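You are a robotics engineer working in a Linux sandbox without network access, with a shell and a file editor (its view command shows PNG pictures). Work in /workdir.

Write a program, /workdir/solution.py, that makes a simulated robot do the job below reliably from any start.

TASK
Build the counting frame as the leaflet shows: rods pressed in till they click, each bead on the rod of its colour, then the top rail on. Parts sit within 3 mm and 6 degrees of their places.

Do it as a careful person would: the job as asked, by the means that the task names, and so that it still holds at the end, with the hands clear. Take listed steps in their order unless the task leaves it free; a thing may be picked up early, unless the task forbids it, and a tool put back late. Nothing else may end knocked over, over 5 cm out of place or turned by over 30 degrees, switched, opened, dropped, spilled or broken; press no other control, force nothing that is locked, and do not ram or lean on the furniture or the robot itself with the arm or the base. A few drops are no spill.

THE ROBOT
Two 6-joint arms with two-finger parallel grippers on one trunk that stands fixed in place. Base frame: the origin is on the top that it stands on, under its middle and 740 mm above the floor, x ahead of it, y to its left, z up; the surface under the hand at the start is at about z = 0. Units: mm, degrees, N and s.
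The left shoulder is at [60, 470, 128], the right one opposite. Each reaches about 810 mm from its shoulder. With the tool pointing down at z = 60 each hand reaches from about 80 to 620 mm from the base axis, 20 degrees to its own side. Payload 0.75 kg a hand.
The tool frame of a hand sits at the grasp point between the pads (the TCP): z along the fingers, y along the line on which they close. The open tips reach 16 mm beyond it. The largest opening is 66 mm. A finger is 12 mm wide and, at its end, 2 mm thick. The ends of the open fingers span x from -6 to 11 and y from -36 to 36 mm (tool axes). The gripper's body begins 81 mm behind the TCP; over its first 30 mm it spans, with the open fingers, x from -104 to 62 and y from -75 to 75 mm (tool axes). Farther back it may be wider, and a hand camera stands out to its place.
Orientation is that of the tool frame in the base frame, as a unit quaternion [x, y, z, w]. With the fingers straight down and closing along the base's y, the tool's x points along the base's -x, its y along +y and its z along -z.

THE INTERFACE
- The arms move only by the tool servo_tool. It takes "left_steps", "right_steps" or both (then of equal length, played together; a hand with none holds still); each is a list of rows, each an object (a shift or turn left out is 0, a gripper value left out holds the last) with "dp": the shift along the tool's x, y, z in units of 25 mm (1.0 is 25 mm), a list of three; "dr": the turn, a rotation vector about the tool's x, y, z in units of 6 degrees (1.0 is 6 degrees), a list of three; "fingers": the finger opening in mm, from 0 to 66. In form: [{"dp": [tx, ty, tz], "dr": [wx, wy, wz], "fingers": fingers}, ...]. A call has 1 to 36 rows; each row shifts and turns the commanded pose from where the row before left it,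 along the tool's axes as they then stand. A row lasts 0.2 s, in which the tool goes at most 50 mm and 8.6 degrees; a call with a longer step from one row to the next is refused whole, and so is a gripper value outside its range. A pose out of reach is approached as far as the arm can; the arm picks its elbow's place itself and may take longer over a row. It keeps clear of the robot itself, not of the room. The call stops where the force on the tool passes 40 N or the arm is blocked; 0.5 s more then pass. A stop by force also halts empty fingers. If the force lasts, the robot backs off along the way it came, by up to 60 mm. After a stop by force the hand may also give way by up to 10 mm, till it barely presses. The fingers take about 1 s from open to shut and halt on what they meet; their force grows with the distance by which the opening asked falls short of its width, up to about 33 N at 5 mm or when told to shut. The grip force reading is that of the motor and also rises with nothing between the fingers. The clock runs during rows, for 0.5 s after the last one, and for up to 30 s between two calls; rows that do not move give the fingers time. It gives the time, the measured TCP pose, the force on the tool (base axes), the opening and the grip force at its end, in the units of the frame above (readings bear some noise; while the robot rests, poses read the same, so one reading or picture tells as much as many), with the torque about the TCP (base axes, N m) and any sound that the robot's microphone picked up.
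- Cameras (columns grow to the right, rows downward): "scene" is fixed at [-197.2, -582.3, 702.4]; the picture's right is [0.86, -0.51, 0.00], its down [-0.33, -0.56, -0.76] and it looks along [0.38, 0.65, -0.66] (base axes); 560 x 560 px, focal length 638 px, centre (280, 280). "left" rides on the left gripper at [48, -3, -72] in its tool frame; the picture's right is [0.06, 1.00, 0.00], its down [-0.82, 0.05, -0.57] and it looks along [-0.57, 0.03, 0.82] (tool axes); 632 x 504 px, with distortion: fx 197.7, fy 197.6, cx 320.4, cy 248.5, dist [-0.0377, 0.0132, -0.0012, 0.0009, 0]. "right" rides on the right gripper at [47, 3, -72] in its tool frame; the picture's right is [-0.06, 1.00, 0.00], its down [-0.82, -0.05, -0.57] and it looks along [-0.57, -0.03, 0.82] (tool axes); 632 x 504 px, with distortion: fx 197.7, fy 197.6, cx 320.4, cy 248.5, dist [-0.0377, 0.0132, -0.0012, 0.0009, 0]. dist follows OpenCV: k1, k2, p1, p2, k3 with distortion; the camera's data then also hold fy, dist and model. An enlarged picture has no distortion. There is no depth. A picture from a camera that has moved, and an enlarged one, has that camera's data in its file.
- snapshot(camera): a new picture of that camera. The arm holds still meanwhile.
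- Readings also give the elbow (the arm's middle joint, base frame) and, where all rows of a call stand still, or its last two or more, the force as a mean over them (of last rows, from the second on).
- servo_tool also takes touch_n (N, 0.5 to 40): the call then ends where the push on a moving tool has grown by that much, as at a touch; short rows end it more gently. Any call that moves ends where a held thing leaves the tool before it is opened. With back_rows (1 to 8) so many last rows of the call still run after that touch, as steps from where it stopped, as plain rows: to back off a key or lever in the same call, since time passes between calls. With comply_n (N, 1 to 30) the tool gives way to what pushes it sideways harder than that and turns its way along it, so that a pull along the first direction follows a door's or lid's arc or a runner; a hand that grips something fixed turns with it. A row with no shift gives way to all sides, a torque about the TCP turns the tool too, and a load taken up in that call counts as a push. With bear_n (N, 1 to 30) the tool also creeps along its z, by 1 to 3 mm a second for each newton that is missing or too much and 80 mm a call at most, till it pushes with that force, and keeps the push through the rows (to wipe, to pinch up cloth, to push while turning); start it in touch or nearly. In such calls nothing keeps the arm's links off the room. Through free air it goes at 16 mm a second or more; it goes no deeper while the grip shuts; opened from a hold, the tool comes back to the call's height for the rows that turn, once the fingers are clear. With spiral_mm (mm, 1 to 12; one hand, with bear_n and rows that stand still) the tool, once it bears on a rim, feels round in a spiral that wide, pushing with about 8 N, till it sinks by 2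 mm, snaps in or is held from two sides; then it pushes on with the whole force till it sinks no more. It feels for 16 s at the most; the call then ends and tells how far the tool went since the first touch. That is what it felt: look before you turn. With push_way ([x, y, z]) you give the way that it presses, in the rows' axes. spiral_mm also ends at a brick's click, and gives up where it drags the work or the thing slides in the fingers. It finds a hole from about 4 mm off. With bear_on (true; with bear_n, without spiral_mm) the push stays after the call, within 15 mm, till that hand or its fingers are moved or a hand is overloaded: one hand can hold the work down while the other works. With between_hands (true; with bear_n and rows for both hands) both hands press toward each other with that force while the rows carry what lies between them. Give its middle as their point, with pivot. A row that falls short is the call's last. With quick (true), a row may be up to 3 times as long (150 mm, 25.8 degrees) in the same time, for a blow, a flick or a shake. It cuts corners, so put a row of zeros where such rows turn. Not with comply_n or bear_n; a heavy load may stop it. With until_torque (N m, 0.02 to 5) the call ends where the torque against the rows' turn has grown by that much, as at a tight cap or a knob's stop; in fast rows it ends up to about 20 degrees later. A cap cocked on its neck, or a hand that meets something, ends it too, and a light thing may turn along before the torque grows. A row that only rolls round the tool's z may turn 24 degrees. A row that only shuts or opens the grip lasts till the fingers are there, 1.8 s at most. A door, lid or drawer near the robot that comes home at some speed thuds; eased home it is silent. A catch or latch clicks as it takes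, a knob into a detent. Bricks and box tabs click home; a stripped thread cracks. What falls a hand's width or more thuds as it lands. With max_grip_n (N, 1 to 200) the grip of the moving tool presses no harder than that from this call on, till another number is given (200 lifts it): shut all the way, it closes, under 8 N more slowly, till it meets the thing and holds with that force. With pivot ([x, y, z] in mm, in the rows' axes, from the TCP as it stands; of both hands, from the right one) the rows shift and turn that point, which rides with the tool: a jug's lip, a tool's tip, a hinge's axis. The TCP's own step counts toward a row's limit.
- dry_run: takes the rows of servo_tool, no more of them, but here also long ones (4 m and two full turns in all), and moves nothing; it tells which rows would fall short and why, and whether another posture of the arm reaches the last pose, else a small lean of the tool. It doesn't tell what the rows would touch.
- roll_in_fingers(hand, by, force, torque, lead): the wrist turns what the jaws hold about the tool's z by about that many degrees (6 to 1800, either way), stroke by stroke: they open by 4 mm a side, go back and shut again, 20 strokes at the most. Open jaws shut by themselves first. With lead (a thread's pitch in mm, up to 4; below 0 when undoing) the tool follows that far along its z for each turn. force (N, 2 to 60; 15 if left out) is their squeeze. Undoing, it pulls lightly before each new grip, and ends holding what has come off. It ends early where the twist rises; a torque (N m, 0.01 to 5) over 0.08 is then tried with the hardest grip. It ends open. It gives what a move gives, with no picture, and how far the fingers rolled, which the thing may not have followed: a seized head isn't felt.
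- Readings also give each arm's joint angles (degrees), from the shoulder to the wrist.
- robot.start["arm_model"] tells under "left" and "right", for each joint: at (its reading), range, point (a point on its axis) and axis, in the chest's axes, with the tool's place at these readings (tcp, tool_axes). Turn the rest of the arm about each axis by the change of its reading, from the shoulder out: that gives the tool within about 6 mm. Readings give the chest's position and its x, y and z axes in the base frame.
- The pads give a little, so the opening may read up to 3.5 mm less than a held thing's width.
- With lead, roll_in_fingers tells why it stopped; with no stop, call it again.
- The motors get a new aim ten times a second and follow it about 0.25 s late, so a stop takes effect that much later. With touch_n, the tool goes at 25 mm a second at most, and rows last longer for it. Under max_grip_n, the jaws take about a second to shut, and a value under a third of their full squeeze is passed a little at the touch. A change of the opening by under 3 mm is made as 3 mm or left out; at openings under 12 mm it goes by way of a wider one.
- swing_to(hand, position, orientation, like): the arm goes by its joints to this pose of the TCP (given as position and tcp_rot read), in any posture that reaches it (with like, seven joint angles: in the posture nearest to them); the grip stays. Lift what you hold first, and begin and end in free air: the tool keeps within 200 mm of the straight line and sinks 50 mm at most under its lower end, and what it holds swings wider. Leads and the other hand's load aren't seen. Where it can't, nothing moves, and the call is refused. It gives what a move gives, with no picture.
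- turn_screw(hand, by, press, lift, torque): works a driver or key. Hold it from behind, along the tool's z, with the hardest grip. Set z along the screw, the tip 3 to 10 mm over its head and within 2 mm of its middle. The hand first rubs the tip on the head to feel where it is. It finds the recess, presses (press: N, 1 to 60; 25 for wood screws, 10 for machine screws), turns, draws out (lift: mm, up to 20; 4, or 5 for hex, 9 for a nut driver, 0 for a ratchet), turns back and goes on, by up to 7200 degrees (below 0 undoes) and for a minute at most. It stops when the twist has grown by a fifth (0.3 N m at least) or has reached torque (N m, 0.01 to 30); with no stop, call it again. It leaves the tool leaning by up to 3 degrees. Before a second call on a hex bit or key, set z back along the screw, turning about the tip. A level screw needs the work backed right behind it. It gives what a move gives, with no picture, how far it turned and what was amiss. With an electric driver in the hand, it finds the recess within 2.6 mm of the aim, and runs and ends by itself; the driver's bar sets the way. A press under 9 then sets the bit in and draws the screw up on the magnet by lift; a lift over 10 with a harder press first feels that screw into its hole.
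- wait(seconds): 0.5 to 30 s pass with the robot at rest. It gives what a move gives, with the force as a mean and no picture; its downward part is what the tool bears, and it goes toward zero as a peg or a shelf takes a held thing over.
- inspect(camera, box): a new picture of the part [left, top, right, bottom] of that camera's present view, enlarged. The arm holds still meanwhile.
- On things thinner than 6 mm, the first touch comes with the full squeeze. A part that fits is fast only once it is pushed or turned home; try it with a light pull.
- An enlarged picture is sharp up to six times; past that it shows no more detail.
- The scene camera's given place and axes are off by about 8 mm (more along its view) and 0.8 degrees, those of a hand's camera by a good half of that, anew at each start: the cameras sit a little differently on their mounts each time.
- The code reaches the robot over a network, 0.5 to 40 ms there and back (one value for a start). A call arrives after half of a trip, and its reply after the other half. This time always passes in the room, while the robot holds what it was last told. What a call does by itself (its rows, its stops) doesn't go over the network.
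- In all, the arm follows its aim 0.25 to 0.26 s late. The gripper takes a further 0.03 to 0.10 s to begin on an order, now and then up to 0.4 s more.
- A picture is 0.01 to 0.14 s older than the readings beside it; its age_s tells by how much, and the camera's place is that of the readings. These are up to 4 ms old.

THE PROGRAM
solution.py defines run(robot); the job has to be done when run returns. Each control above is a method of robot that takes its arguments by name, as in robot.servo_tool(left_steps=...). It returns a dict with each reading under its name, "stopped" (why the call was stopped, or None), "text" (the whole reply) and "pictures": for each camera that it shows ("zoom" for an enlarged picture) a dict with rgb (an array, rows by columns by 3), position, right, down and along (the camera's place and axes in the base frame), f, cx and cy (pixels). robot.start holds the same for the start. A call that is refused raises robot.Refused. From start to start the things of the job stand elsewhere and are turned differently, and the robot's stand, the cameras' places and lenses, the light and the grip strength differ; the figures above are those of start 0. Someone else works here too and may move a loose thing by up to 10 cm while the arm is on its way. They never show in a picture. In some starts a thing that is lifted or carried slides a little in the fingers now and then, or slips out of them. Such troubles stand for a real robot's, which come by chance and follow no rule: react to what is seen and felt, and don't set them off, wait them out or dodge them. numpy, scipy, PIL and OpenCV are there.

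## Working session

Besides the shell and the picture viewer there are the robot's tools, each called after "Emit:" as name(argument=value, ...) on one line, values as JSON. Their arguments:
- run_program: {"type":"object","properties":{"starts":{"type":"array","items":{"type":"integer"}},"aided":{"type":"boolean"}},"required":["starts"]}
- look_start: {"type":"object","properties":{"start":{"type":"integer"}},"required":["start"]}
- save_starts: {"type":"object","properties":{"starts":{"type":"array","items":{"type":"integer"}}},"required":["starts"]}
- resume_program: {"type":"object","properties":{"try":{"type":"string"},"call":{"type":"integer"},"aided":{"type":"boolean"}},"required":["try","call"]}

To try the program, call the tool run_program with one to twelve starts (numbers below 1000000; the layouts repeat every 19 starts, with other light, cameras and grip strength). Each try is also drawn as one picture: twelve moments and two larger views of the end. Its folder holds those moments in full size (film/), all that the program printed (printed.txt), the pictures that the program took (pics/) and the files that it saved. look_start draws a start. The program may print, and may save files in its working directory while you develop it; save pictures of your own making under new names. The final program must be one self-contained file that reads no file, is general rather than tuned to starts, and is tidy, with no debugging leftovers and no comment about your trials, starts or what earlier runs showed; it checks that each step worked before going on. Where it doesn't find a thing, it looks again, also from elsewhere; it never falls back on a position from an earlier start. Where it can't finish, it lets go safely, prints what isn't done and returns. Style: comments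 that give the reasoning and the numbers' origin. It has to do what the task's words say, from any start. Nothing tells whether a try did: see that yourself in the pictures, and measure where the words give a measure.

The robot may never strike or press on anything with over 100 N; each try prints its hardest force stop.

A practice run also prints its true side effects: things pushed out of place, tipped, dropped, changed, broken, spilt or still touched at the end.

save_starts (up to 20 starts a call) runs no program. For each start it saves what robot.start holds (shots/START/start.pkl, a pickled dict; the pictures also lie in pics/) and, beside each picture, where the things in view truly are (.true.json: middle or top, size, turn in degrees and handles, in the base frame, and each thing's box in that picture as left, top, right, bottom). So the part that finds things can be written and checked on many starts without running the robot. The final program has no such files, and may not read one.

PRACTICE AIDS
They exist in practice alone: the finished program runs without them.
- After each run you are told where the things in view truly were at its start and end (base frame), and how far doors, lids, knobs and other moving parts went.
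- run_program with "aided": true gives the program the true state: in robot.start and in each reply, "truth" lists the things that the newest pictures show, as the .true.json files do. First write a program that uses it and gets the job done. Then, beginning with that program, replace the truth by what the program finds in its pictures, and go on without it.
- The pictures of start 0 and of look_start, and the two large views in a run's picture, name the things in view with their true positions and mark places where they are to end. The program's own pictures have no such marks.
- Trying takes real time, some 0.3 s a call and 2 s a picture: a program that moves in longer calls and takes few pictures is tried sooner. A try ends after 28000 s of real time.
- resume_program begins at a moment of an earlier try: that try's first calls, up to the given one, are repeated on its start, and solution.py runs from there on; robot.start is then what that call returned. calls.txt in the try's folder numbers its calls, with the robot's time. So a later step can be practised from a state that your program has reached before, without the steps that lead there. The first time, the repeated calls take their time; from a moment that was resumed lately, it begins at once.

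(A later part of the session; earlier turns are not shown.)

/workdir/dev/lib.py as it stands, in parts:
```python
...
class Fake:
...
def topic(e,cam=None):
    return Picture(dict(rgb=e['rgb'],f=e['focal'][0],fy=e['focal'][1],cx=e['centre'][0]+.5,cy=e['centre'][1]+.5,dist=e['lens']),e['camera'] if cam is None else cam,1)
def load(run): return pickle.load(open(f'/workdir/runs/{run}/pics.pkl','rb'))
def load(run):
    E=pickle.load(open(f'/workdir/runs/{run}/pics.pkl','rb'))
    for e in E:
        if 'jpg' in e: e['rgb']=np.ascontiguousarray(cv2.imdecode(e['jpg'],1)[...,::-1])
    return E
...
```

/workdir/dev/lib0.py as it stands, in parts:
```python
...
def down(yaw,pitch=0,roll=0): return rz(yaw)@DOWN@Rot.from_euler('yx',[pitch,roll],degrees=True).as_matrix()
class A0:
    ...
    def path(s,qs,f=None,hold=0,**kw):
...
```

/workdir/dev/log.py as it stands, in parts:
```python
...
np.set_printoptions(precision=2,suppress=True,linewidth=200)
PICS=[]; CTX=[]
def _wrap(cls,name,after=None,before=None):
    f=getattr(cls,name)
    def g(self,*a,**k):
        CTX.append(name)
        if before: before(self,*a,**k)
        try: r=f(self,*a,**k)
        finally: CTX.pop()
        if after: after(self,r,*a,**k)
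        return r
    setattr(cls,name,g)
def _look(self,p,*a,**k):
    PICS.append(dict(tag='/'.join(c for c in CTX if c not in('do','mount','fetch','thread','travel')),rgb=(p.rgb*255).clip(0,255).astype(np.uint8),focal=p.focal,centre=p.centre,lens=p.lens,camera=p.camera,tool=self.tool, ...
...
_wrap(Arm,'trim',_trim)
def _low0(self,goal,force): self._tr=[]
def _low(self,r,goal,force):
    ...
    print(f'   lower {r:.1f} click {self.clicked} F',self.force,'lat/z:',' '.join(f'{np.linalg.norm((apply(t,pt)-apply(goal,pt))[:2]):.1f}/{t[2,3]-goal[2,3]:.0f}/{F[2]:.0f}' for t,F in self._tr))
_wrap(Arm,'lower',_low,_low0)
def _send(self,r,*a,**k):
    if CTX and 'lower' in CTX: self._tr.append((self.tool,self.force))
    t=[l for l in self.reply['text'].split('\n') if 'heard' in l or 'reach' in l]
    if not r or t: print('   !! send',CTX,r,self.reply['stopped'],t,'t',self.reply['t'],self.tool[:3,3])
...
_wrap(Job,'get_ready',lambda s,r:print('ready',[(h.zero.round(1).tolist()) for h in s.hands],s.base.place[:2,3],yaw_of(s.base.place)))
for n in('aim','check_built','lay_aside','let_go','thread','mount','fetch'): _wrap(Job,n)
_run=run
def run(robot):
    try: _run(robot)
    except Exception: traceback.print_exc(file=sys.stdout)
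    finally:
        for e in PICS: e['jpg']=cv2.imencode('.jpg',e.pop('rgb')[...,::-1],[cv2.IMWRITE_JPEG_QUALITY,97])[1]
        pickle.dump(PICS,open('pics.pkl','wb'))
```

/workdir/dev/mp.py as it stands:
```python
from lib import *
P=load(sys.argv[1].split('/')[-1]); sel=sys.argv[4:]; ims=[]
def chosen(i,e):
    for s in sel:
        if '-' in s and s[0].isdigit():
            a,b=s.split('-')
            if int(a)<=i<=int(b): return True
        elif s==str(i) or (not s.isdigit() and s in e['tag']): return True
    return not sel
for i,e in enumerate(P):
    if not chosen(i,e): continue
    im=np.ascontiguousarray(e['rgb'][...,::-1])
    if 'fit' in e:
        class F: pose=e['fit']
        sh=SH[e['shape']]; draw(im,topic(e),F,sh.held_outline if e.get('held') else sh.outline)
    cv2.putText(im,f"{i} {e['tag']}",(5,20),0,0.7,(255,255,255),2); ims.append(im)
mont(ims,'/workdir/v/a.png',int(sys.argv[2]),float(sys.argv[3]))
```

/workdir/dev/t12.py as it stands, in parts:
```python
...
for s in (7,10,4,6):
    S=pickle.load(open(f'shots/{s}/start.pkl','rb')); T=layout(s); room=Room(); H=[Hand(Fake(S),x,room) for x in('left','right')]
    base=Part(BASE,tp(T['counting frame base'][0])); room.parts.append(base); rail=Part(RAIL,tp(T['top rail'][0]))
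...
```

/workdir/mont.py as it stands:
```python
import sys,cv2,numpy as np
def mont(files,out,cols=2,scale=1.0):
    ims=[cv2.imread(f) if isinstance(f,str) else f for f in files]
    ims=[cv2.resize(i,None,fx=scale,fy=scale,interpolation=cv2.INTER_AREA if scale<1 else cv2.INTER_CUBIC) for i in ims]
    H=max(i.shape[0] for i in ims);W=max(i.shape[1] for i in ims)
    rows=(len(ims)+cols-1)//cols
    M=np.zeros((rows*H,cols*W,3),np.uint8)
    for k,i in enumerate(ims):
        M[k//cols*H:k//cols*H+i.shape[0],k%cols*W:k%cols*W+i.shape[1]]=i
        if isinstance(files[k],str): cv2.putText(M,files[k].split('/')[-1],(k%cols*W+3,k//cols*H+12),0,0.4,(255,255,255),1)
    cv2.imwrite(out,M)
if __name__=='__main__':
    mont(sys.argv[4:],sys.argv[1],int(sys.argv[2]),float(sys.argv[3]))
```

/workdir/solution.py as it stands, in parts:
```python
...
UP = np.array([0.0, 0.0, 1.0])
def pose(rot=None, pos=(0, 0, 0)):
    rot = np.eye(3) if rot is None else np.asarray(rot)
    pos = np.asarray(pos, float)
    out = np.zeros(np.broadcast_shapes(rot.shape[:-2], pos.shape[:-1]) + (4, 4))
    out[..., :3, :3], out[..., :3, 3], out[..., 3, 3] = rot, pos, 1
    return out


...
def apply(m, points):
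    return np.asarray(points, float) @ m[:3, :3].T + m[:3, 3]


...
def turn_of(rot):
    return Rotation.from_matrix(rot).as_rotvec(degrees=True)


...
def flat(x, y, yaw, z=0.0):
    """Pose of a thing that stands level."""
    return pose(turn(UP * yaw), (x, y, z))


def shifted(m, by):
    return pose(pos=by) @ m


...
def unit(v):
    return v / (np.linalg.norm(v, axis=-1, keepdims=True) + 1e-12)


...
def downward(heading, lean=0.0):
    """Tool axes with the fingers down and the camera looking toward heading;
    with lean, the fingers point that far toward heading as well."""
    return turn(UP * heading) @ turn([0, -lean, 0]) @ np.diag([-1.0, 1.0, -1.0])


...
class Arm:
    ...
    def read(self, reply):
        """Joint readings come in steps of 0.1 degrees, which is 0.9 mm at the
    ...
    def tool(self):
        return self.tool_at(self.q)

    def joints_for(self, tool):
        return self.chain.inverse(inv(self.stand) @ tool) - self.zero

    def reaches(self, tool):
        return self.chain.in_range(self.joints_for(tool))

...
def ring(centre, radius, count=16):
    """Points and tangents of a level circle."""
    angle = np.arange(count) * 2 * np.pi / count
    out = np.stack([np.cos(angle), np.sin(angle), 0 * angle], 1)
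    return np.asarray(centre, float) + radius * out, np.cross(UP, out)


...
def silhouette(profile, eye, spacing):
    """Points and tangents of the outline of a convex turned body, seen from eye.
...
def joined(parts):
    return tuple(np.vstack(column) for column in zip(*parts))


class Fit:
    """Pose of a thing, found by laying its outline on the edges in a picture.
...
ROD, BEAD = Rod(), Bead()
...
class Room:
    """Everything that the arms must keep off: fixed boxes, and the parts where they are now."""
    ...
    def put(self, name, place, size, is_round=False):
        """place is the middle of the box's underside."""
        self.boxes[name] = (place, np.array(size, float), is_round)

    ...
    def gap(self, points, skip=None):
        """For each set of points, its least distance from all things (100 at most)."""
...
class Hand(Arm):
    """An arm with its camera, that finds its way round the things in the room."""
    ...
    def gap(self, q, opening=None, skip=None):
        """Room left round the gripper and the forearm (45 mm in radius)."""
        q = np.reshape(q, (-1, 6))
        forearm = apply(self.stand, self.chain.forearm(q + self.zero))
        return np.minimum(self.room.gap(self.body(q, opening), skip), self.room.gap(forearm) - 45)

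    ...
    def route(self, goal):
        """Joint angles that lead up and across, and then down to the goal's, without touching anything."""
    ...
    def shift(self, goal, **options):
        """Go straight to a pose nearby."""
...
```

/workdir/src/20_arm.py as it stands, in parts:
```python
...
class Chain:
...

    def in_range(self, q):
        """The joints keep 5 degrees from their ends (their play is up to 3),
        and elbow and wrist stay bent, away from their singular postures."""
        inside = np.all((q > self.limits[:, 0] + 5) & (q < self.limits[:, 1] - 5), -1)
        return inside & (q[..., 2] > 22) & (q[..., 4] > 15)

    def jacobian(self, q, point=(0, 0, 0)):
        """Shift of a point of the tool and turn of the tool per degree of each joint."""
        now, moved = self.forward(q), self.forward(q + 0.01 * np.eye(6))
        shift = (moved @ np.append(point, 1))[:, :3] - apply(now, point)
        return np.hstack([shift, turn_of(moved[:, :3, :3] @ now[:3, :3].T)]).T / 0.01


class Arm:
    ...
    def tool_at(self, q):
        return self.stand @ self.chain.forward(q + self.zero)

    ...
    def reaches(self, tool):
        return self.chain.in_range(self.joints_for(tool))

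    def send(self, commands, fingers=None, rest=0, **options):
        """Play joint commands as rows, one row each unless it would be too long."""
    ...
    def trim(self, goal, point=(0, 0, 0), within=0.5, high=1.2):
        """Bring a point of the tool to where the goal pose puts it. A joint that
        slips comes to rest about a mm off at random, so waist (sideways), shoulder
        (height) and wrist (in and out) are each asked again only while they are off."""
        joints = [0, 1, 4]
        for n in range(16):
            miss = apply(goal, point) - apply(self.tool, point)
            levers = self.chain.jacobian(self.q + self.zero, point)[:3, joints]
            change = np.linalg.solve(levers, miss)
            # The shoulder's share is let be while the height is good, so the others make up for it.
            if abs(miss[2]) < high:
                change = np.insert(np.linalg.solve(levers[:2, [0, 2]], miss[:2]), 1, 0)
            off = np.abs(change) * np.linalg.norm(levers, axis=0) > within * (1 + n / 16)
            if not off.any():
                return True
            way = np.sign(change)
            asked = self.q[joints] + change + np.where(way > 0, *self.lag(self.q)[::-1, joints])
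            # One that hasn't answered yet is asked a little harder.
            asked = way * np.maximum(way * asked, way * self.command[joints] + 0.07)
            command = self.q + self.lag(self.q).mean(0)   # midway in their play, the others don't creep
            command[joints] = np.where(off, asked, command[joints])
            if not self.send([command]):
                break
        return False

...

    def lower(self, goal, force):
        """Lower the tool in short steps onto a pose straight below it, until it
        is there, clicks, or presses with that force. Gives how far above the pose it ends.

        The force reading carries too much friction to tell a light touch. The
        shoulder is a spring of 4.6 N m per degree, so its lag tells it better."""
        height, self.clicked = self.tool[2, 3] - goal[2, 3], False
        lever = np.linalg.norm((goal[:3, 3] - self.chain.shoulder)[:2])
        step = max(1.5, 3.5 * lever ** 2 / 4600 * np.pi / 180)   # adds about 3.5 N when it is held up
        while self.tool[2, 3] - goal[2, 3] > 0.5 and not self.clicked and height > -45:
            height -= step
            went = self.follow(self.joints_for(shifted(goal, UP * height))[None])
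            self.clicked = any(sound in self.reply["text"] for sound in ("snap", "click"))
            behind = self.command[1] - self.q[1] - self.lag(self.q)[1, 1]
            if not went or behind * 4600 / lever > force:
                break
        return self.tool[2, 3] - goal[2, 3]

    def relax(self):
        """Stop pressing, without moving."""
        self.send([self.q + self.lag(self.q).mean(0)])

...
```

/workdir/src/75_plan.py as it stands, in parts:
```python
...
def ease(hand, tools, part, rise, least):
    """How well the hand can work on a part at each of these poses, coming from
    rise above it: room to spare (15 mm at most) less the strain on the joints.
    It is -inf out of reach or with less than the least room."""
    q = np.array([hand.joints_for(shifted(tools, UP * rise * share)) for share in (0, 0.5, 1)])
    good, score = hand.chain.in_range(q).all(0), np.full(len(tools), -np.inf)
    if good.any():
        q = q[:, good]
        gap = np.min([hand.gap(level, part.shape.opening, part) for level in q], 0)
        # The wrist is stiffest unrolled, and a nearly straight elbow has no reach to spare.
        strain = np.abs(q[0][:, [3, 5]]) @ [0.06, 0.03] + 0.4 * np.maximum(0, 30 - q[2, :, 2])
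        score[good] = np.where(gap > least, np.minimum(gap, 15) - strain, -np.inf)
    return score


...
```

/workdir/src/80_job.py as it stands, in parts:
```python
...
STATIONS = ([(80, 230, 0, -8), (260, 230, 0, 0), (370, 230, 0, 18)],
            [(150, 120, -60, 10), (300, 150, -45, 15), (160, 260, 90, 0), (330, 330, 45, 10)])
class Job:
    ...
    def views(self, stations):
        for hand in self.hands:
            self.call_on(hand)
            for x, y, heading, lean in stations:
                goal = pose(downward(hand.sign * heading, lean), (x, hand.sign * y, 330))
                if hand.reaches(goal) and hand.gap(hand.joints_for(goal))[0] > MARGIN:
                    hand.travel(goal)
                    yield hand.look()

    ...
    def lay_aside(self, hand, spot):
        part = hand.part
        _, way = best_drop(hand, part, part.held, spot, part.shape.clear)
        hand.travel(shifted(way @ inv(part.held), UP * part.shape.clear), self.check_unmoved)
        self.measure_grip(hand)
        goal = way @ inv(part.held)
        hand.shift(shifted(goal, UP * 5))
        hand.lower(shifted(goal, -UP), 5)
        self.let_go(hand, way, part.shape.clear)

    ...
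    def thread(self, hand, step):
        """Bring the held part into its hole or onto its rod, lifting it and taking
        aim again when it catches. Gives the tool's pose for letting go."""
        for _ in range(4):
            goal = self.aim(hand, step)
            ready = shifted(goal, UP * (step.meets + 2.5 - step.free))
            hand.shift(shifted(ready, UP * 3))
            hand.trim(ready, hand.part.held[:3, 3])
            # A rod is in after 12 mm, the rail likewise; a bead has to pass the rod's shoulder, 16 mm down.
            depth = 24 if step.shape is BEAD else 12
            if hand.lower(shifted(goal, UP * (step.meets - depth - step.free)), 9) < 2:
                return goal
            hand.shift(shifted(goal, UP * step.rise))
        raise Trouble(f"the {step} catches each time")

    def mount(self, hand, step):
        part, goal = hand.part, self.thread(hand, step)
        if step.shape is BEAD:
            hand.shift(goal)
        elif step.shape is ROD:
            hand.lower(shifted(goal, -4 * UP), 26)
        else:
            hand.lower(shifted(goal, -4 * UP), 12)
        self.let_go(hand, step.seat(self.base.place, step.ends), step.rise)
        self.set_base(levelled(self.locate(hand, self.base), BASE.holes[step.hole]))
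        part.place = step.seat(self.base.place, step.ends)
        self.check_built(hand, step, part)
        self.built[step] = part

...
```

```bash
cd /workdir && python3 - <<'E'
def sub(f,a,b,n=1):
    s=open(f).read(); assert a in s,(f,a); open(f,'w').write(s.replace(a,b,n))
sub('src/80_job.py','''        for hand in self.hands:
            hand.shift(pose(hand.tool[:3, :3], (*hand.tool[:2, 3], 330)))
''','')
E
cat > dev/t14.py <<'E'
from lib import *
for s in range(19):
    S=pickle.load(open(f'shots/{s}/start.pkl','rb')); room=Room(); room.put("unseen", flat(500, 0, 0), (800, 1000, 270))
    H=[Hand(Fake(S),x,room) for x in('left','right')]; o=[]
    for h in H:
        for g in (h.parking,pose(downward(0,-8),(80,h.sign*230,330))):
            try: a,d=h.route(h.joints_for(g)); o.append(len(a)+len(d))
            except Trouble: o.append(None)
    print(s,H[0].tool[:3,3],H[1].tool[:3,3],o)
print([[(h.reaches(g:=pose(downward(h.sign*hd,l),(x,h.sign*y,330))),h.gap(h.joints_for(g))[0].round()) for x,y,hd,l in STATIONS[1]] for h in H])
E
python3 dev/t14.py; cat src/*.py dev/log.py > solution.py
```

```text
0 [345.54  78.99 218.7 ] [ 351.67 -226.76  220.61] [16, 12, 12, 13]
1 [349.76  58.48 217.96] [ 301.81 -186.5   250.09] [16, 13, 13, 11]
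2 [342.75  89.9  218.62] [ 320.43 -150.84  276.44] [15, 12, 12, 10]
3 [352.7   36.47 218.32] [ 271.44 -228.21  320.99] [17, 13, 7, 6]
4 [289.3   19.57 218.63] [ 309.34 -333.46  251.17] [18, 12, 8, 12]
5 [289.66  11.8  218.  ] [ 294.08 -197.39  270.29] [18, 12, 11, 9]
6 [344.95  82.91 251.05] [ 318.55 -155.42  220.48] [15, 12, 14, 12]
7 [345.9   77.25 218.4 ] [ 300.84 -186.56  257.56] [16, 12, 13, 11]
8 [289.93  16.28 217.8 ] [ 435.58 -332.6   220.01] [18, 12, 9, 16]
9 [353.16  36.04 220.87] [ 300.16 -292.2   346.39] [17, 13, 5, 7]
10 [327.3  135.42 219.8 ] [ 324.86 -141.67  219.39] [15, 13, 15, 13]
11 [339.59 102.18 240.74] [ 308.61 -174.21  276.6 ] [15, 12, 11, 10]
12 [304.56 181.77 273.39] [345.78 -75.76 218.56] [11, 10, 16, 12]
13 [352.54  39.43 218.36] [ 268.62 -231.42  336.88] [16, 13, 7, 6]
14 [290.33  -0.7  218.35] [ 326.13 -461.75  336.67] [18, 12, 2, 11]
15 [328.73 131.99 263.42] [ 323.78 -144.44  270.55] [13, 11, 13, 10]
16 [319.93 153.21 219.89] [ 326.78 -136.56  219.81] [13, 11, 14, 12]
17 [289.91  12.21 218.68] [ 298.78 -339.92  314.31] [18, 12, 4, 8]
18 [342.6   90.53 218.71] [ 359.3  -214.28  219.92] [15, 12, 12, 14]
[[(np.True_, np.float64(43.0)), (np.True_, np.float64(43.0)), (np.True_, np.float64(44.0)), (np.True_, np.float64(43.0))], [(np.True_, np.float64(43.0)), (np.True_, np.float64(43.0)), (np.True_, np.float64(44.0)), (np.True_, np.float64(43.0))]]
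```

Emit:
run_program(starts=[3])

```text
start 3: the program ran to its end; ended at 423 s after 346 calls; force stops 0; side effects: none; picture: runs/016_start3/film.png
truly, at the start (base frame, mm): counting frame base middle [227.0, 34.0, 14.0], turned -3.0 degrees; top rail middle [115.0, 267.0, 7.0], turned 68.0 degrees; bead middle [205.0, -182.0, 12.0], turned -129.0 degrees; bead middle [167.0, -224.0, 12.0], turned -129.0 degrees; bead middle [133.0, -268.0, 12.0], turned -129.0 degrees; bead middle [248.0, -214.0, 12.0], turned -129.0 degrees; bead middle [218.0, -261.0, 12.0], turned -129.0 degrees; bead middle [176.0, -306.0, 12.0], turned -129.0 degrees; bead middle [298.0, -254.0, 12.0], turned -129.0 degrees; bead middle [259.0, -301.0, 12.0], turned -129.0 degrees; bead middle [223.0, -342.0, 12.0], turned -129.0 degrees; rod middle [246.0, 288.0, 69.0], turned -81.0 degrees; rod middle [254.0, 238.0, 69.0], turned -81.0 degrees; rod middle [261.0, 189.0, 69.0], turned -81.0 degrees; leaflet middle [495.0, -69.0, 133.0], turned -95.0 degrees; rod block middle [254.0, 238.0, 14.0], turned -81.0 degrees
truly, at the end (base frame, mm): counting frame base middle [230.0, 37.0, 14.0], turned -4.0 degrees; top rail middle [115.0, 267.0, 7.0], turned 68.0 degrees; bead middle [205.0, -182.0, 12.0], turned -129.0 degrees; bead middle [168.0, 42.0, 51.0], turned 132.0 degrees; bead middle [230.0, 37.0, 36.0], turned -155.0 degrees; bead middle [167.0, 41.0, 36.0], turned -168.0 degrees; bead middle [218.0, -261.0, 12.0], turned -129.0 degrees; bead middle [292.0, 33.0, 36.0], turned -143.0 degrees; bead middle [229.0, 38.0, 51.0], turned -116.0 degrees; bead middle [259.0, -301.0, 12.0], turned -129.0 degrees; bead middle [168.0, 42.0, 66.0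], turned -75.0 degrees; rod middle [292.0, 33.0, 70.0], turned -124.0 degrees; rod middle [230.0, 37.0, 70.0], turned -108.0 degrees; rod middle [168.0, 41.0, 70.0], turned -93.0 degrees; rod block middle [253.0, 239.0, 14.0], turned -81.0 degrees; leaflet middle [495.0, -69.0, 133.0], turned -95.0 degrees
.27  0.2  -0.38] [ 0.41 -1.8   0.  ] tip [ 0.51  0.25 -0.37] w 32.2 g 33.4
   trim True [ 0.41 -0.61 -0.4 ] [-0.64  0.23 -0.05]
   lower -0.8 click False F [1.3 5.1 5.3] lat/z: 0.4/22/5 1.2/20/5 0.8/15/5 1.2/12/5 1.3/11/-0 0.7/8/6 1.2/8/8 1.2/-1/5
   [64] locate base: sup 0.92 d [0.69 1.18 0.32] [0.   0.01 0.13]
   [65] locate blue bead: sup 0.77 d [ 0.78 -0.28 -0.73] [ 0.81 -1.14 -0.  ]
STEP blue bead at the blue dot t 357.2
  pick blue bead right lean 0 at [ 291.36 -255.43    3.45] [ 44.   7. 124.  -2.  48.  24.]
   [67] locate blue bead: sup 1.00 d [-0.16  0.31  0.4 ] [-0.11 -0.48  0.  ]
   trim True [ 0.31  0.4  -0.17] [-0.59  0.43  0.03]
   [68] locate base: sup 0.77 d [0.01 0.21 0.36] [ 0.02 -0.1   0.01]
   [69] grip: sup 0.86 d [-0.49  0.09  0.78] [ 0.39 -1.61  0.  ] tip [-0.28  0.14  0.78] w 32.6 g 33.1
   trim True [0.07 0.16 0.54] [-1.11  0.33  0.13]
   lower -0.7 click False F [1.4 5.2 6.1] lat/z: 1.4/23/6 1.5/19/6 1.5/16/5 1.5/13/5 1.5/8/4 1.5/8/7 1.8/8/9 0.6/-1/6
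   [70] locate base: sup 0.92 d [0.31 0.59 0.29] [ 0.03 -0.04  0.06]
   [71] locate blue bead: sup 0.86 d [-0.53  0.34  0.82] [ 0.19 -0.43  0.  ]
STEP yellow bead at the yellow dot t 389.9
  pick yellow bead right lean 0 at [ 169.24 -307.51    2.82] [ 57. -13. 148.  -2.  44.   7.]
   [73] locate yellow bead: sup 1.00 d [-0.35  0.38  1.42] [ 0.38 -0.62 -0.  ]
   trim True [-0.37 -0.33 -0.28] [-0.91  0.75 -0.48]
   [74] locate base: sup 0.64 d [-0.21 -0.39  0.29] [-0.01 -0.02 -0.05]
   [75] grip: sup 0.89 d [ 0.81 -0.01  0.39] [ 0.14 -2.46 -0.  ] tip [1.13 0.   0.4 ] w 32.4 g 33.0
   trim True [0.44 0.33 1.16] [-0.97  0.29 -0.2 ]
   lower -2.6 click False F [ 9.2 22.1  7.1] lat/z: 2.3/23/3 2.0/19/5 2.2/15/5 1.8/12/6 1.5/8/6 2.0/8/8 1.7/8/5 2.1/2/6 2.5/-3/7
Looking again: the right hand doesn't reach that far.
Looking again: the right hand finds no free way.
Looking again: the right hand finds no free way.
Traceback (most recent call last):
  File "solution.py", line 1410, in run
    try: _run(robot)
         ~~~~^^^^^^^
  File "solution.py", line 1361, in run
    hand.park()
    ~~~~~~~~~^^
  File "solution.py", line 926, in park
    self.travel(self.parking)
    ~~~~~~~~~~~^^^^^^^^^^^^^^
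  File "solution.py", line 916, in travel
    across, down = self.route(self.joints_for(goal))
                   ~~~~~~~~~~^^^^^^^^^^^^^^^^^^^^^^^
  File "solution.py", line 894, in route
    raise Trouble(f"the {self.side} hand finds no free way")
<run_path>.Trouble: the right hand finds no free way
```

```bash
cd /workdir && head -95 runs/016_start3/printed.txt | cut -c1-260; python3 dev/mp.py 016_start3 5 0.5 23-47
```

```text
ready [[-0.0, 0.1, 0.0, 0.7, 1.0, -1.7], [-1.0, -0.2, 0.3, 2.1, 0.9, 3.7]] [221.3   32.24] -3.2664078340608502
survey: [('base', [221.0, 32.0, 0.0]), ('rod block', [249.0, 237.0, 0.0]), ('top rail', [110.0, 265.0, 0.0]), ('rod', [257.0, 187.0, 7.0]), ('rod', [249.0, 237.0, 7.0]), ('rod', [242.0, 286.0, 7.0]), ('red bead', [242.0, -215.0, 4.0]), ('red bead', [161.0, -22
STEP rod at the red dot t 95.0
  pick rod left lean 0 at [256.99 187.44   7.  ] [ 55.   2. 112.  -1.  64. -10.]
   [24] locate rod: sup 0.98 d [-0.1  -0.35  0.25] [-0.06  0.37  0.  ]
   trim True [ 0.26 -0.46  0.28] [ 0.22  0.19 -0.06]
   [26] locate base: sup 0.94 d [-0.1  -0.18  0.21] [0.   0.08 0.12]
   [27] grip: sup 0.96 d [-0.95  0.01  0.71] [ 0.01 -0.7  -0.  ] tip [0.05 0.03 0.71] w 8.6 g 32.5
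   trim True [ 0.74 -0.46 -0.7 ] [ 0.18 -0.2   0.14]
   lower -2.7 click False F [-1.8  5.1  1.7] lat/z: 1.2/12/0 1.8/12/4 2.5/12/14 3.7/12/16 1.9/2/4 0.6/-3/2
   !! send ['do', 'mount', 'lower'] True None ['heard: snap'] t 140.6 [160.34  31.   100.43]
   lower 4.1 click True F [ 0.7 -0.3 25. ] lat/z: 0.6/7/5 1.2/6/10 1.9/6/16 2.1/5/15 2.7/5/20 3.9/5/22 4.9/5/25 6.0/4/25
   [28] locate base: sup 0.93 d [ 0.25 -0.78  0.21] [0.03 0.06 0.32]
   [29] locate rod: sup 0.98 d [-0.22  0.37  0.26] [ 0.3   0.15 -0.  ]
STEP rod at the blue dot t 145.0
  pick rod left lean 0 at [249.43 236.86   7.  ] [ 51.  -5. 122.  -1.  63. -14.]
   [30] locate rod: sup 0.98 d [-0.35 -0.45  0.27] [-0.07  0.32 -0.  ]
   trim True [-0.2   0.08  0.12] [0.57 0.62 0.05]
   [32] locate base: sup 0.88 d [-0.18 -0.09  0.16] [ 0.09 -0.   -0.01]
   [33] grip: sup 0.91 d [0.32 0.02 0.37] [ 0.38 -1.07 -0.  ] tip [1.85 0.57 0.38] w 8.6 g 33.5
   trim True [ 0.42 -0.33 -0.79] [ 0.26  0.04 -0.  ]
   lower -3.7 click False F [ 2.1 -4.5  3.2] lat/z: 1.0/11/1 0.6/11/4 0.7/4/-2 0.7/3/5 0.7/1/4 1.4/-4/3
   !! send ['do', 'mount', 'lower'] True None ['heard: snap'] t 173.0 [221.92  28.81 100.83]
   lower 4.2 click True F [ 0.2 -6.  14.7] lat/z: 1.4/6/4 2.0/5/11 3.3/4/15
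   [34] locate base: sup 0.89 d [-0.15 -0.6   0.28] [ 0.1   0.   -0.08]
   [35] locate rod: sup 1.00 d [-0.07  0.19  0.25] [ 0.24  0.1  -0.  ]
STEP rod at the yellow dot t 177.3
  pick rod left lean 0 at [241.87 286.29   7.  ] [ 45. -13. 130.  -1.  62.  -4.]
   [36] locate rod: sup 0.98 d [-0.8  -0.29  0.17] [-0.04  0.23 -0.  ]
   trim True [-0.44 -0.16 -0.51] [0.68 0.82 0.08]
   [38] locate base: sup 0.86 d [0.26 0.12 0.27] [ 0.13 -0.01 -0.08]
   [39] grip: sup 0.91 d [0.37 0.03 0.88] [ 0.21 -1.14  0.  ] tip [2.   0.33 0.89] w 8.6 g 33.1
   trim True [-0.32 -0.22  0.65] [ 0.22  0.11 -0.05]
   lower -0.9 click False F [ 2.1 -2.8  3.8] lat/z: 1.7/12/-1 2.0/12/11 1.5/6/5 1.8/4/5 1.1/-1/4
   !! send ['do', 'mount', 'lower'] True None ['heard: snap'] t 206.2 [283.66  25.31 100.47]
   lower 4.3 click True F [ 3.9 -5.6 16.5] lat/z: 1.8/8/4 1.2/6/6 2.1/5/14 3.0/4/16
   [40] locate base: sup 0.88 d [0.06 0.16 0.19] [ 0.11  0.04 -0.17]
   [41] locate rod: sup 1.00 d [-0.01  0.15  0.22] [ 0.2   0.09 -0.  ]
STEP red bead at the red dot t 210.4
  pick red bead right lean 0 at [ 241.74 -215.46    4.08] [ 55.   6. 125.  -2.  48.  -9.]
   [43] locate red bead: sup 1.00 d [0.37 0.11 0.31] [ 0.01 -0.66  0.  ]
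   trim True [-0.34  0.84  1.1 ] [-0.43  0.09 -0.1 ]
   [44] locate base: sup 0.63 d [ 0.04 -0.14  0.39] [-0.08 -0.03 -0.03]
   [45] grip: sup 0.86 d [0.23 0.18 0.1 ] [ 0.05 -2.27  0.  ] tip [0.52 0.19 0.11] w 32.2 g 33.2
   trim True [-0.42 -0.04 -0.34] [-0.58 -0.24 -0.  ]
   lower -3.0 click False F [0.9 4.2 4.9] lat/z: 1.3/22/5 0.8/18/5 1.2/16/5 1.0/13/5 1.5/11/3 1.1/8/4 1.3/8/8 2.1/7/20 1.6/-3/5
   [46] locate base: sup 0.74 d [0.99 1.28 0.4 ] [-0.04 -0.02 -0.82]
   [47] locate red bead: sup 0.79 d [-0.5  -0.41  1.11] [ 0.3  -0.56 -0.  ]
STEP red bead at the red dot t 252.6
  pick red bead right lean 0 at [ 160.79 -225.75    3.75] [ 68.  -1. 135.  -2.  45. -56.]
   [49] locate red bead: sup 1.00 d [ 0.2  -0.17  0.68] [ 0.05 -0.63  0.  ]
   trim True [ 0.17  0.63 -0.06] [-0.55  0.26 -0.25]
   [50] locate base: sup 0.64 d [-0.01 -0.18  0.57] [-0.08  0.01 -0.01]
   [51] grip: sup 0.85 d [0.06 0.18 0.16] [-0.13 -2.03 -0.  ] tip [0.32 0.16 0.16] w 32.2 g 32.7
   trim True [-0.51 -0.16 -0.1 ] [-0.81  0.2   0.26]
   lower -5.6 click False F [0.2 6.2 5.2] lat/z: 0.7/23/5 1.1/20/4 1.3/19/4 0.6/14/4 1.0/11/5 0.8/7/5 1.1/2/3 0.6/2/-3 0.6/-6/5
   [52] locate base: sup 0.74 d [-0.01  0.58  0.4 ] [-0.03  0.03 -0.35]
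   [53] locate red bead: sup 0.79 d [-0.14  0.19  1.24] [-0.44 -0.15 -0.  ]
STEP red bead at the red dot t 286.6
  pick red bead right lean 10 at [ 216.5  -343.87    4.05] [ 42. -19. 154.  -6.  35.  10.]
   [55] locate red bead: sup 1.00 d [-0.08  0.41  0.07] [ 0.06 -1.01  0.  ]
   trim True [-0.22  0.3   0.54] [-0.46  0.19 -0.49]
   [56] locate base: sup 0.94 d [ 0.28 -0.01  0.59] [-0.12 -0.07  0.04]
   [57] grip: sup 0.89 d [ 0.2   0.23 -0.23] [ 0.2  -2.16  0.  ] tip [ 0.49  0.26 -0.22] w 32.2 g 32.9
   trim True [-0.52 -0.44 -0.13] [-0.92  0.18  0.19]
   lower -3.2 click False F [1.9 5.6 6.1] lat/z: 1.2/24/3 0.5/21/3 1.4/18/5 1.3/15/5 1.1/11/6 2.0/9/13 2.7/7/16 2.6/7/18 1.2/-3/6
   [58] locate base: sup 0.96 d [0.1  0.95 0.38] [-0.09 -0.05 -0.78]
   [59] locate red bead: sup 0.78 d [ 0.18 -0.45  0.85] [ 0.9  -0.33 -0.  ]
STEP blue bead at the blue dot t 322.4
  pick blue bead right lean 0 at [ 127.22 -269.2     3.68] [ 72. -10. 145.  -2.  44.   7.]
   [61] locate blue bead: sup 1.00 d [0.03 0.71 0.58] [-0.08 -0.46 -0.  ]
   trim True [ 0.57 -0.7   0.34] [-0.78  0.08  0.02]
   [62] locate base: sup 0.78 d [-0.09 -0.22  0.55] [ 0.01 -0.09 -0.05]
   [63] grip: sup 0.86 d [ 0.27  0.2  -0.38] [ 0.41 -1.8   0.  ] tip [ 0.51  0.25 -0.37] w 32.2 g 33.4
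   trim True [ 0.41 -0.61 -0.4 ] [-0.64  0.23 -0.05]
   lower -0.8 click False F [1.3 5.1 5.3] lat/z: 0.4/22/5 1.2/20/5 0.8/15/5 1.2/12/5 1.3/11/-0 0.7/8/6 1.2/8/8 1.2/-1/5
   [64] locate base: sup 0.92 d [0.69 1.18 0.32] [0.   0.01 0.13]
   [65] locate blue bead: sup 0.77 d [ 0.78 -0.28 -0.73] [ 0.81 -1.14 -0.  ]
STEP blue bead at the blue dot t 357.2
  pick blue bead right lean 0 at [ 291.36 -255.43    3.45] [ 44.   7. 124.  -2.  48.  24.]
   [67] locate blue bead: sup 1.00 d [-0.16  0.31  0.4 ] [-0.11 -0.48  0.  ]
   trim True [ 0.31  0.4  -0.17] [-0.59  0.43  0.03]
   [68] locate base: sup 0.77 d [0.01 0.21 0.36] [ 0.02 -0.1   0.01]
   [69] grip: sup 0.86 d [-0.49  0.09  0.78] [ 0.39 -1.61  0.  ] tip [-0.28  0.14  0.78] w 32.6 g 33.1
   trim True [0.07 0.16 0.54] [-1.11  0.33  0.13]
   lower -0.7 click False F [1.4 5.2 6.1] lat/z: 1.4/23/6 1.5/19/6 1.5/16/5 1.5/13/5 1.5/8/4 1.5/8/7 1.8/8/9 0.6/-1/6
   [70] locate base: sup 0.92 d [0.31 0.59 0.29] [ 0.03 -0.04  0.06]
   [71] locate blue bead: sup 0.86 d [-0.53  0.34  0.82] [ 0.19 -0.43  0.  ]
STEP yellow bead at the yellow dot t 389.9
  pick yellow bead right lean 0 at [ 169.24 -307.51    2.82] [ 57. -13. 148.  -2.  44.   7.]
   [73] locate yellow bead: sup 1.00 d [-0.35  0.38  1.42] [ 0.38 -0.62 -0.  ]
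   trim True [-0.37 -0.33 -0.28] [-0.91  0.75 -0.48]
   [74] locate base: sup 0.64 d [-0.21 -0.39  0.29] [-0.01 -0.02 -0.05]
   [75] grip: sup 0.89 d [ 0.81 -0.01  0.39] [ 0.14 -2.46 -0.  ] tip [1.13 0.   0.4 ] w 32.4 g 33.0
   trim True [0.44 0.33 1.16] [-0.97  0.29 -0.2 ]
```

View /workdir/v/a.png

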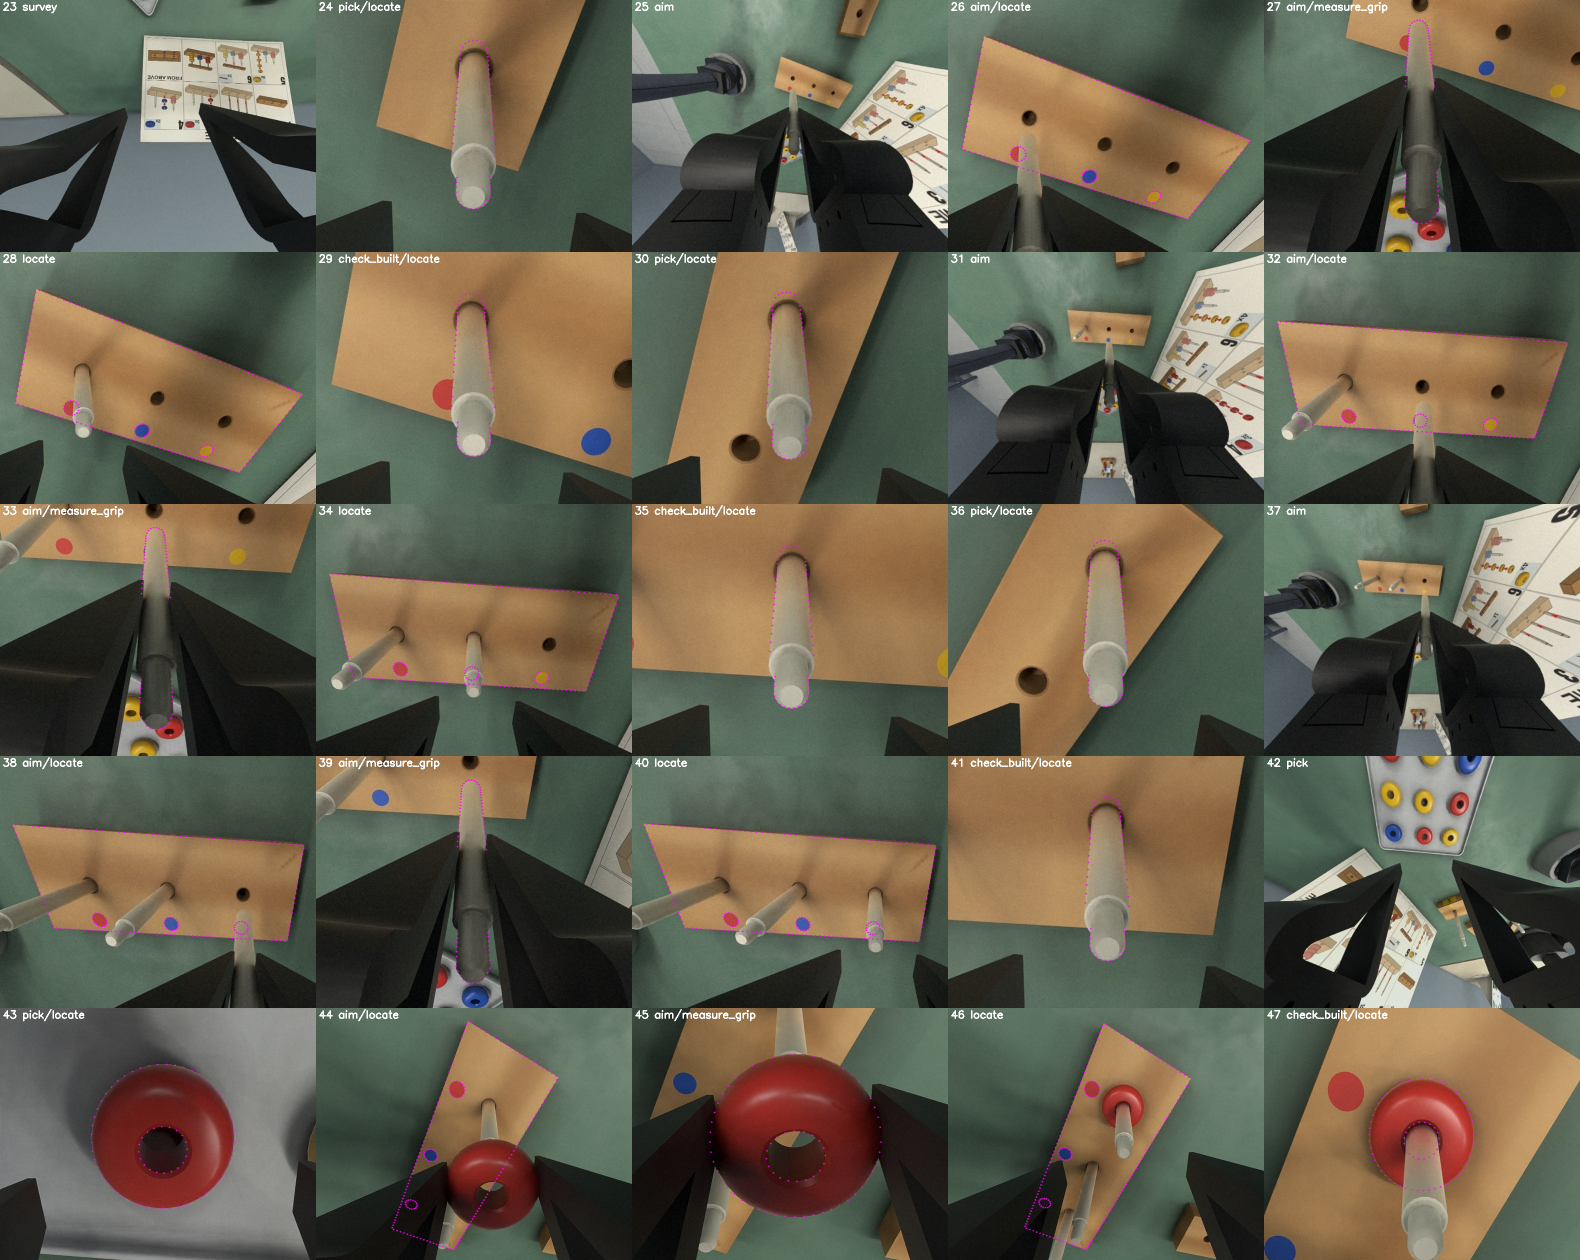

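```bash
cd /workdir && python3 - <<'E'
def sub(f,a,b,n=1):
    s=open(f).read(); assert a in s,(f,a); open(f,'w').write(s.replace(a,b,n))
f='src/20_arm.py'
s=open(f).read()
a=s.index('    def lower(self'); b=s.index('    def relax')
s=s[:a]+'''    def lifted(self, goal, point, height):
        """The pose from which lower() arrives at the goal: a point of the tool
        straight above its place there, the elbow already as it will be."""
        q = self.joints_for(goal)
        for _ in range(3):
            miss = apply(goal, point) + UP * height - apply(self.tool_at(q), point)
            q[FINE] += np.linalg.solve(self.chain.jacobian(q + self.zero, point)[:3, FINE], miss)
        return self.tool_at(q)

    def lower(self, goal, point, force, short=0.0):
        """Lower a point of the tool in short steps to where the goal pose puts it
        (or that far short of it), but end at a click or when it presses with this force.
        Gives the height that is lacking.

        The force reading carries too much friction to tell a light touch; how far
        the shoulder stays behind tells it better. The other joints are commanded
        ahead by what that force bends them, so that the push is straight."""
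        target, asked, pressing, self.clicked = apply(goal, point) + UP * short, self.q[1], 0.0, False
        for _ in range(40):
            miss = target - apply(self.tool, point)
            if miss[2] > -0.7 or self.clicked or pressing > force:
                break
            levers = self.chain.jacobian(self.q + self.zero, point)[:3]
            bend = -levers[2] * np.degrees(1) / STIFFNESS   # degrees per N
            step = max(0.3, 3 * bend[1])
            miss[2] = max(miss[2], step * levers[2, 1])
            change = np.zeros(6)
            change[FINE] = np.linalg.solve(levers[:, FINE], miss)
            lag = self.lag(self.q)
            off = np.abs(change) * np.linalg.norm(levers, axis=0) > 0.7
            command = self.q + np.where(off, change + np.where(change > 0, *lag[::-1]), lag.mean(0))
            command += max(0.0, pressing) * bend
            asked += step
            command[1] = asked + lag[1, 1]
            went = self.send([command])
            pressing = (asked - self.q[1]) / bend[1] if went else np.inf
            self.clicked = any(sound in self.reply["text"] for sound in ("snap", "click"))
        return (apply(self.tool, point) - target)[2]

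'''+s[b:]
open(f,'w').write(s)
sub(f,'''range

''','''range
FINE = [0, 1, 4]              # waist, shoulder and wrist make the fine moves; the elbow has too much play
STIFFNESS = np.array([800, 4600, 4000, 1500, 1500, 200])   # N mm per degree, measured by pressing

''')
sub(f,'''        joints = [0, 1, 4]
''','')
s=open(f).read(); s=s.replace('[:3, joints]','[:3, FINE]').replace('[joints]','[FINE]').replace('[::-1, joints]','[::-1, FINE]'); open(f,'w').write(s)
sub(f,'''    def in_range(self, q):
        """The joints keep 5 degrees from their ends (their play is up to 3),
        and elbow and wrist stay bent, away from their singular postures."""
        inside = np.all((q > self.limits[:, 0] + 5) & (q < self.limits[:, 1] - 5), -1)
        return inside & (q[..., 2] > 22) & (q[..., 4] > 15)''','''    def in_range(self, q, spare=0):
        """The joints keep 3 degrees, their play, from their ends, and elbow and
        wrist stay bent, away from their singular postures. Plans keep some degrees spare."""
        inside = np.all((q > self.limits[:, 0] + 3 + spare) & (q < self.limits[:, 1] - 3 - spare), -1)
        return inside & (q[..., 2] > 10 + 3 * spare) & (q[..., 4] > 10 + 2 * spare)''')
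sub(f,'return self.chain.in_range(self.joints_for(tool))','return self.chain.in_range(self.joints_for(tool), 4)')
sub('src/70_calibrate.py','hand.chain.in_range(q)','hand.chain.in_range(q, 4)')
f='src/75_plan.py'
sub(f,'hand.chain.in_range(q).all(0)','hand.chain.in_range(q, 4).all(0)')
sub(f,"0.4 * np.maximum(0, 30 - q[2, :, 2])","0.4 * np.maximum(0, 36 - q[2, :, 2])")
f='src/80_job.py'
sub(f,"hand.lower(shifted(goal, -UP), 5)","hand.lower(goal, part.held[:3, 3], 5, short=-1)")
sub(f,'''            ready = shifted(goal, UP * (step.meets + 2.5 - step.free))
            hand.shift(shifted(ready, UP * 3))
            hand.trim(ready, hand.part.held[:3, 3])
            # A rod is in after 12 mm, the rail likewise; a bead has to pass the rod's shoulder, 16 mm down.
            depth = 24 if step.shape is BEAD else 12
            if hand.lower(shifted(goal, UP * (step.meets - depth - step.free)), 9) < 2:
                return goal
''','''            # A bead is on once it is past the rod's shoulder; the rod and the rail go on to their seats.
            level = max(step.free, step.meets - 22)
            inside, point = shifted(goal, UP * (level - step.free)), hand.part.held[:3, 3]
            ready = hand.lifted(inside, point, step.meets + 3 - level)
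            hand.shift(shifted(ready, UP * 2))
            hand.trim(ready, point)
            if hand.lower(inside, point, 12, short=0 if step.shape is BEAD else 5) < 2:
                return goal
''')
sub(f,"hand.lower(shifted(goal, -4 * UP), 26)","hand.lower(goal, part.held[:3, 3], 26, short=-5)")
sub(f,"hand.lower(shifted(goal, -4 * UP), 12)","hand.lower(goal, part.held[:3, 3], 12, short=-5)")
f='dev/log.py'
s=open(f).read()
a=s.index('def _low0'); b=s.index("_wrap(Arm,'lower'")
s=s[:a]+'''def _low0(self,*a,**k): self._tr=[]
def _low(self,r,goal,pt,force,short=0):
    print(f'   lower {r:.1f} click {self.clicked} F',self.force,'lat/z/Fz/est:',' '.join(f'{np.linalg.norm((apply(t,pt)-apply(goal,pt))[:2]):.1f}/{(apply(t,pt)-apply(goal,pt))[2]:.0f}/{F[2]:.0f}/{e:.0f}' for t,F,e in self._tr),'tilt',turn_of(self.tool[:3,:3]@goal[:3,:3].T))
MOVES=[]
def _fol0(self,path,**k): self._q0=self.q
def _fol(self,r,path,**k): MOVES.append(dict(side=self.side,ctx=list(CTX),q0=self._q0,path=path[-3:],q=self.q,cmd=self.command,ok=r,held=bool(self.part)))
_wrap(Arm,'follow',_fol,_fol0)
'''+s[b:]
s=s.replace("self._tr.append((self.tool,self.force))","self._tr.append((self.tool,self.force,(self.command[1]-self.q[1]-self.lag(self.q)[1,1])*4600/np.linalg.norm((self.tool[:3,3]-self.chain.shoulder)[:2])))")
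s=s.replace("pickle.dump(PICS,open('pics.pkl','wb'))","pickle.dump(PICS,open('pics.pkl','wb')); pickle.dump(MOVES,open('moves.pkl','wb'))")
s=s.replace("for n in('aim'","for n in('shift','travel'): _wrap(Hand,n)\nfor n in('aim'")
# keep the tool's reply short: the full log goes to a file
s=s.replace("PICS=[]; CTX=[]","PICS=[]; CTX=[]\nimport builtins\n_LOG=[]\ndef print(*a,**k):\n    t=' '.join(map(str,a)); _LOG.append(t)\n    if not t.startswith((' ','STEP','survey','ready')): builtins.print(t)")
s=s.replace("traceback.print_exc(file=sys.stdout)","print(traceback.format_exc())")
s=s.replace("    finally:\n        for e in PICS","    finally:\n        open('log.txt','w').write('\\n'.join(_LOG)+'\\n')\n        for e in PICS")
open(f,'w').write(s)
E
cat src/*.py dev/log.py > solution.py
cat > dev/t15.py <<'E'
from lib import *
P=[e for e in load('013_start7') if e['tag'] in('bead','beadopen')]
Q=[e for e in load('016_start3') if e.get('shape')=='bead' and 'check' not in e['tag']]
def mk(kind):
    def o(eye):
        sil=silhouette(BEAD.profile,eye,2.0)
        if kind=='none': return sil
        r,z,part=kind
        a,b=ring((0,0,z),r,24); c=unit(a[:,:2])@unit(eye[:2])
        k={'all':c<2,'far':c<0.2,'near':c>-0.2}[part]
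        return joined([sil,(a[k],b[k])])
    return o
for kind in ['none',(5.6,14,'all'),(5.6,14,'far'),(5.6,14,'near'),(5.5,14,'all'),(5.5,13.8,'all'),(5.6,13.6,'all'),(6.5,15,'all'),(6.5,15,'near'),(6.5,15,'far')]:
    o=mk(kind); out=[]
    for e in P+Q:
        p=topic(e); g=e['place'] if 'place' in e else e['guess']; f=Fit(p,o,g,(5,5,3,8,8,.01),2,UP*7.5)
        eye=unit((p.camera[:3,3]-f.pose[:3,3])*[1,1,0]); d=apply(f.pose,UP*7.5)-apply(g,UP*7.5)
        out.append([f.support,np.degrees((f.pose[:3,2]-g[:3,2])@eye),d@eye,d[2]])
    out=np.array(out); print(kind,'high',out[0:6:2].mean(0),'open',out[1:6:2].mean(0),'| low',out[6::2].mean(0),'held',out[7::2].mean(0),out[7::2,1].std().round(2))
E
python3 dev/t15.py
```

```text
none high [ 1.    1.   -0.5  -0.23] open [ 1.    3.88 -0.52 -0.55] | low [1.   1.86 0.03 0.38] held [ 0.82  3.87 -0.34 -0.22] 0.61
(5.6, 14, 'all') high [ 1.    0.57 -0.48 -0.05] open [ 0.99  2.47 -0.4  -0.24] | low [1.   0.76 0.05 0.53] held [ 0.86  2.07 -0.2   0.11] 0.27
(5.6, 14, 'far') high [ 1.    0.19 -0.48 -0.05] open [ 0.99  2.38 -0.39 -0.22] | low [1.   0.63 0.08 0.57] held [ 0.85  2.88 -0.27 -0.02] 0.42
(5.6, 14, 'near') high [ 0.97  3.43 -0.53 -0.46] open [ 0.98  3.03 -0.47 -0.4 ] | low [1.   1.55 0.03 0.41] held [ 0.85  1.97 -0.17  0.17] 0.23
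(5.5, 14, 'all') high [ 1.    0.98 -0.47 -0.03] open [ 0.98  1.59 -0.32 -0.03] | low [0.99 1.13 0.09 0.6 ] held [ 0.86  2.37 -0.19  0.14] 0.26
(5.5, 13.8, 'all') high [ 1.    0.65 -0.46  0.02] open [ 0.98  1.58 -0.32 -0.03] | low [0.98 1.42 0.07 0.53] held [ 0.86  1.8  -0.12  0.29] 0.25
(5.6, 13.6, 'all') high [ 1.   -0.3  -0.45  0.12] open [ 0.98  1.72 -0.35 -0.08] | low [0.98 0.48 0.08 0.63] held [ 0.87  0.88 -0.07  0.44] 0.26
(6.5, 15, 'all') high [ 0.93  0.12 -0.44  0.09] open [ 0.95  1.2  -0.28  0.05] | low [ 0.96 -0.25  0.11  0.71] held [ 0.77  1.41 -0.12  0.28] 0.88
(6.5, 15, 'near') high [ 0.94 -2.19 -0.39  0.37] open [ 0.97  1.42 -0.33 -0.07] | low [ 0.96 -0.44  0.11  0.73] held [ 0.8   1.26 -0.12  0.31] 1.04
(6.5, 15, 'far') high [ 0.91  9.92 -0.58 -1.04] open [ 0.94  2.29 -0.38 -0.18] | low [ 0.99 -0.39  0.1   0.73] held [ 0.78  4.1  -0.28 -0.15] 4.32
```

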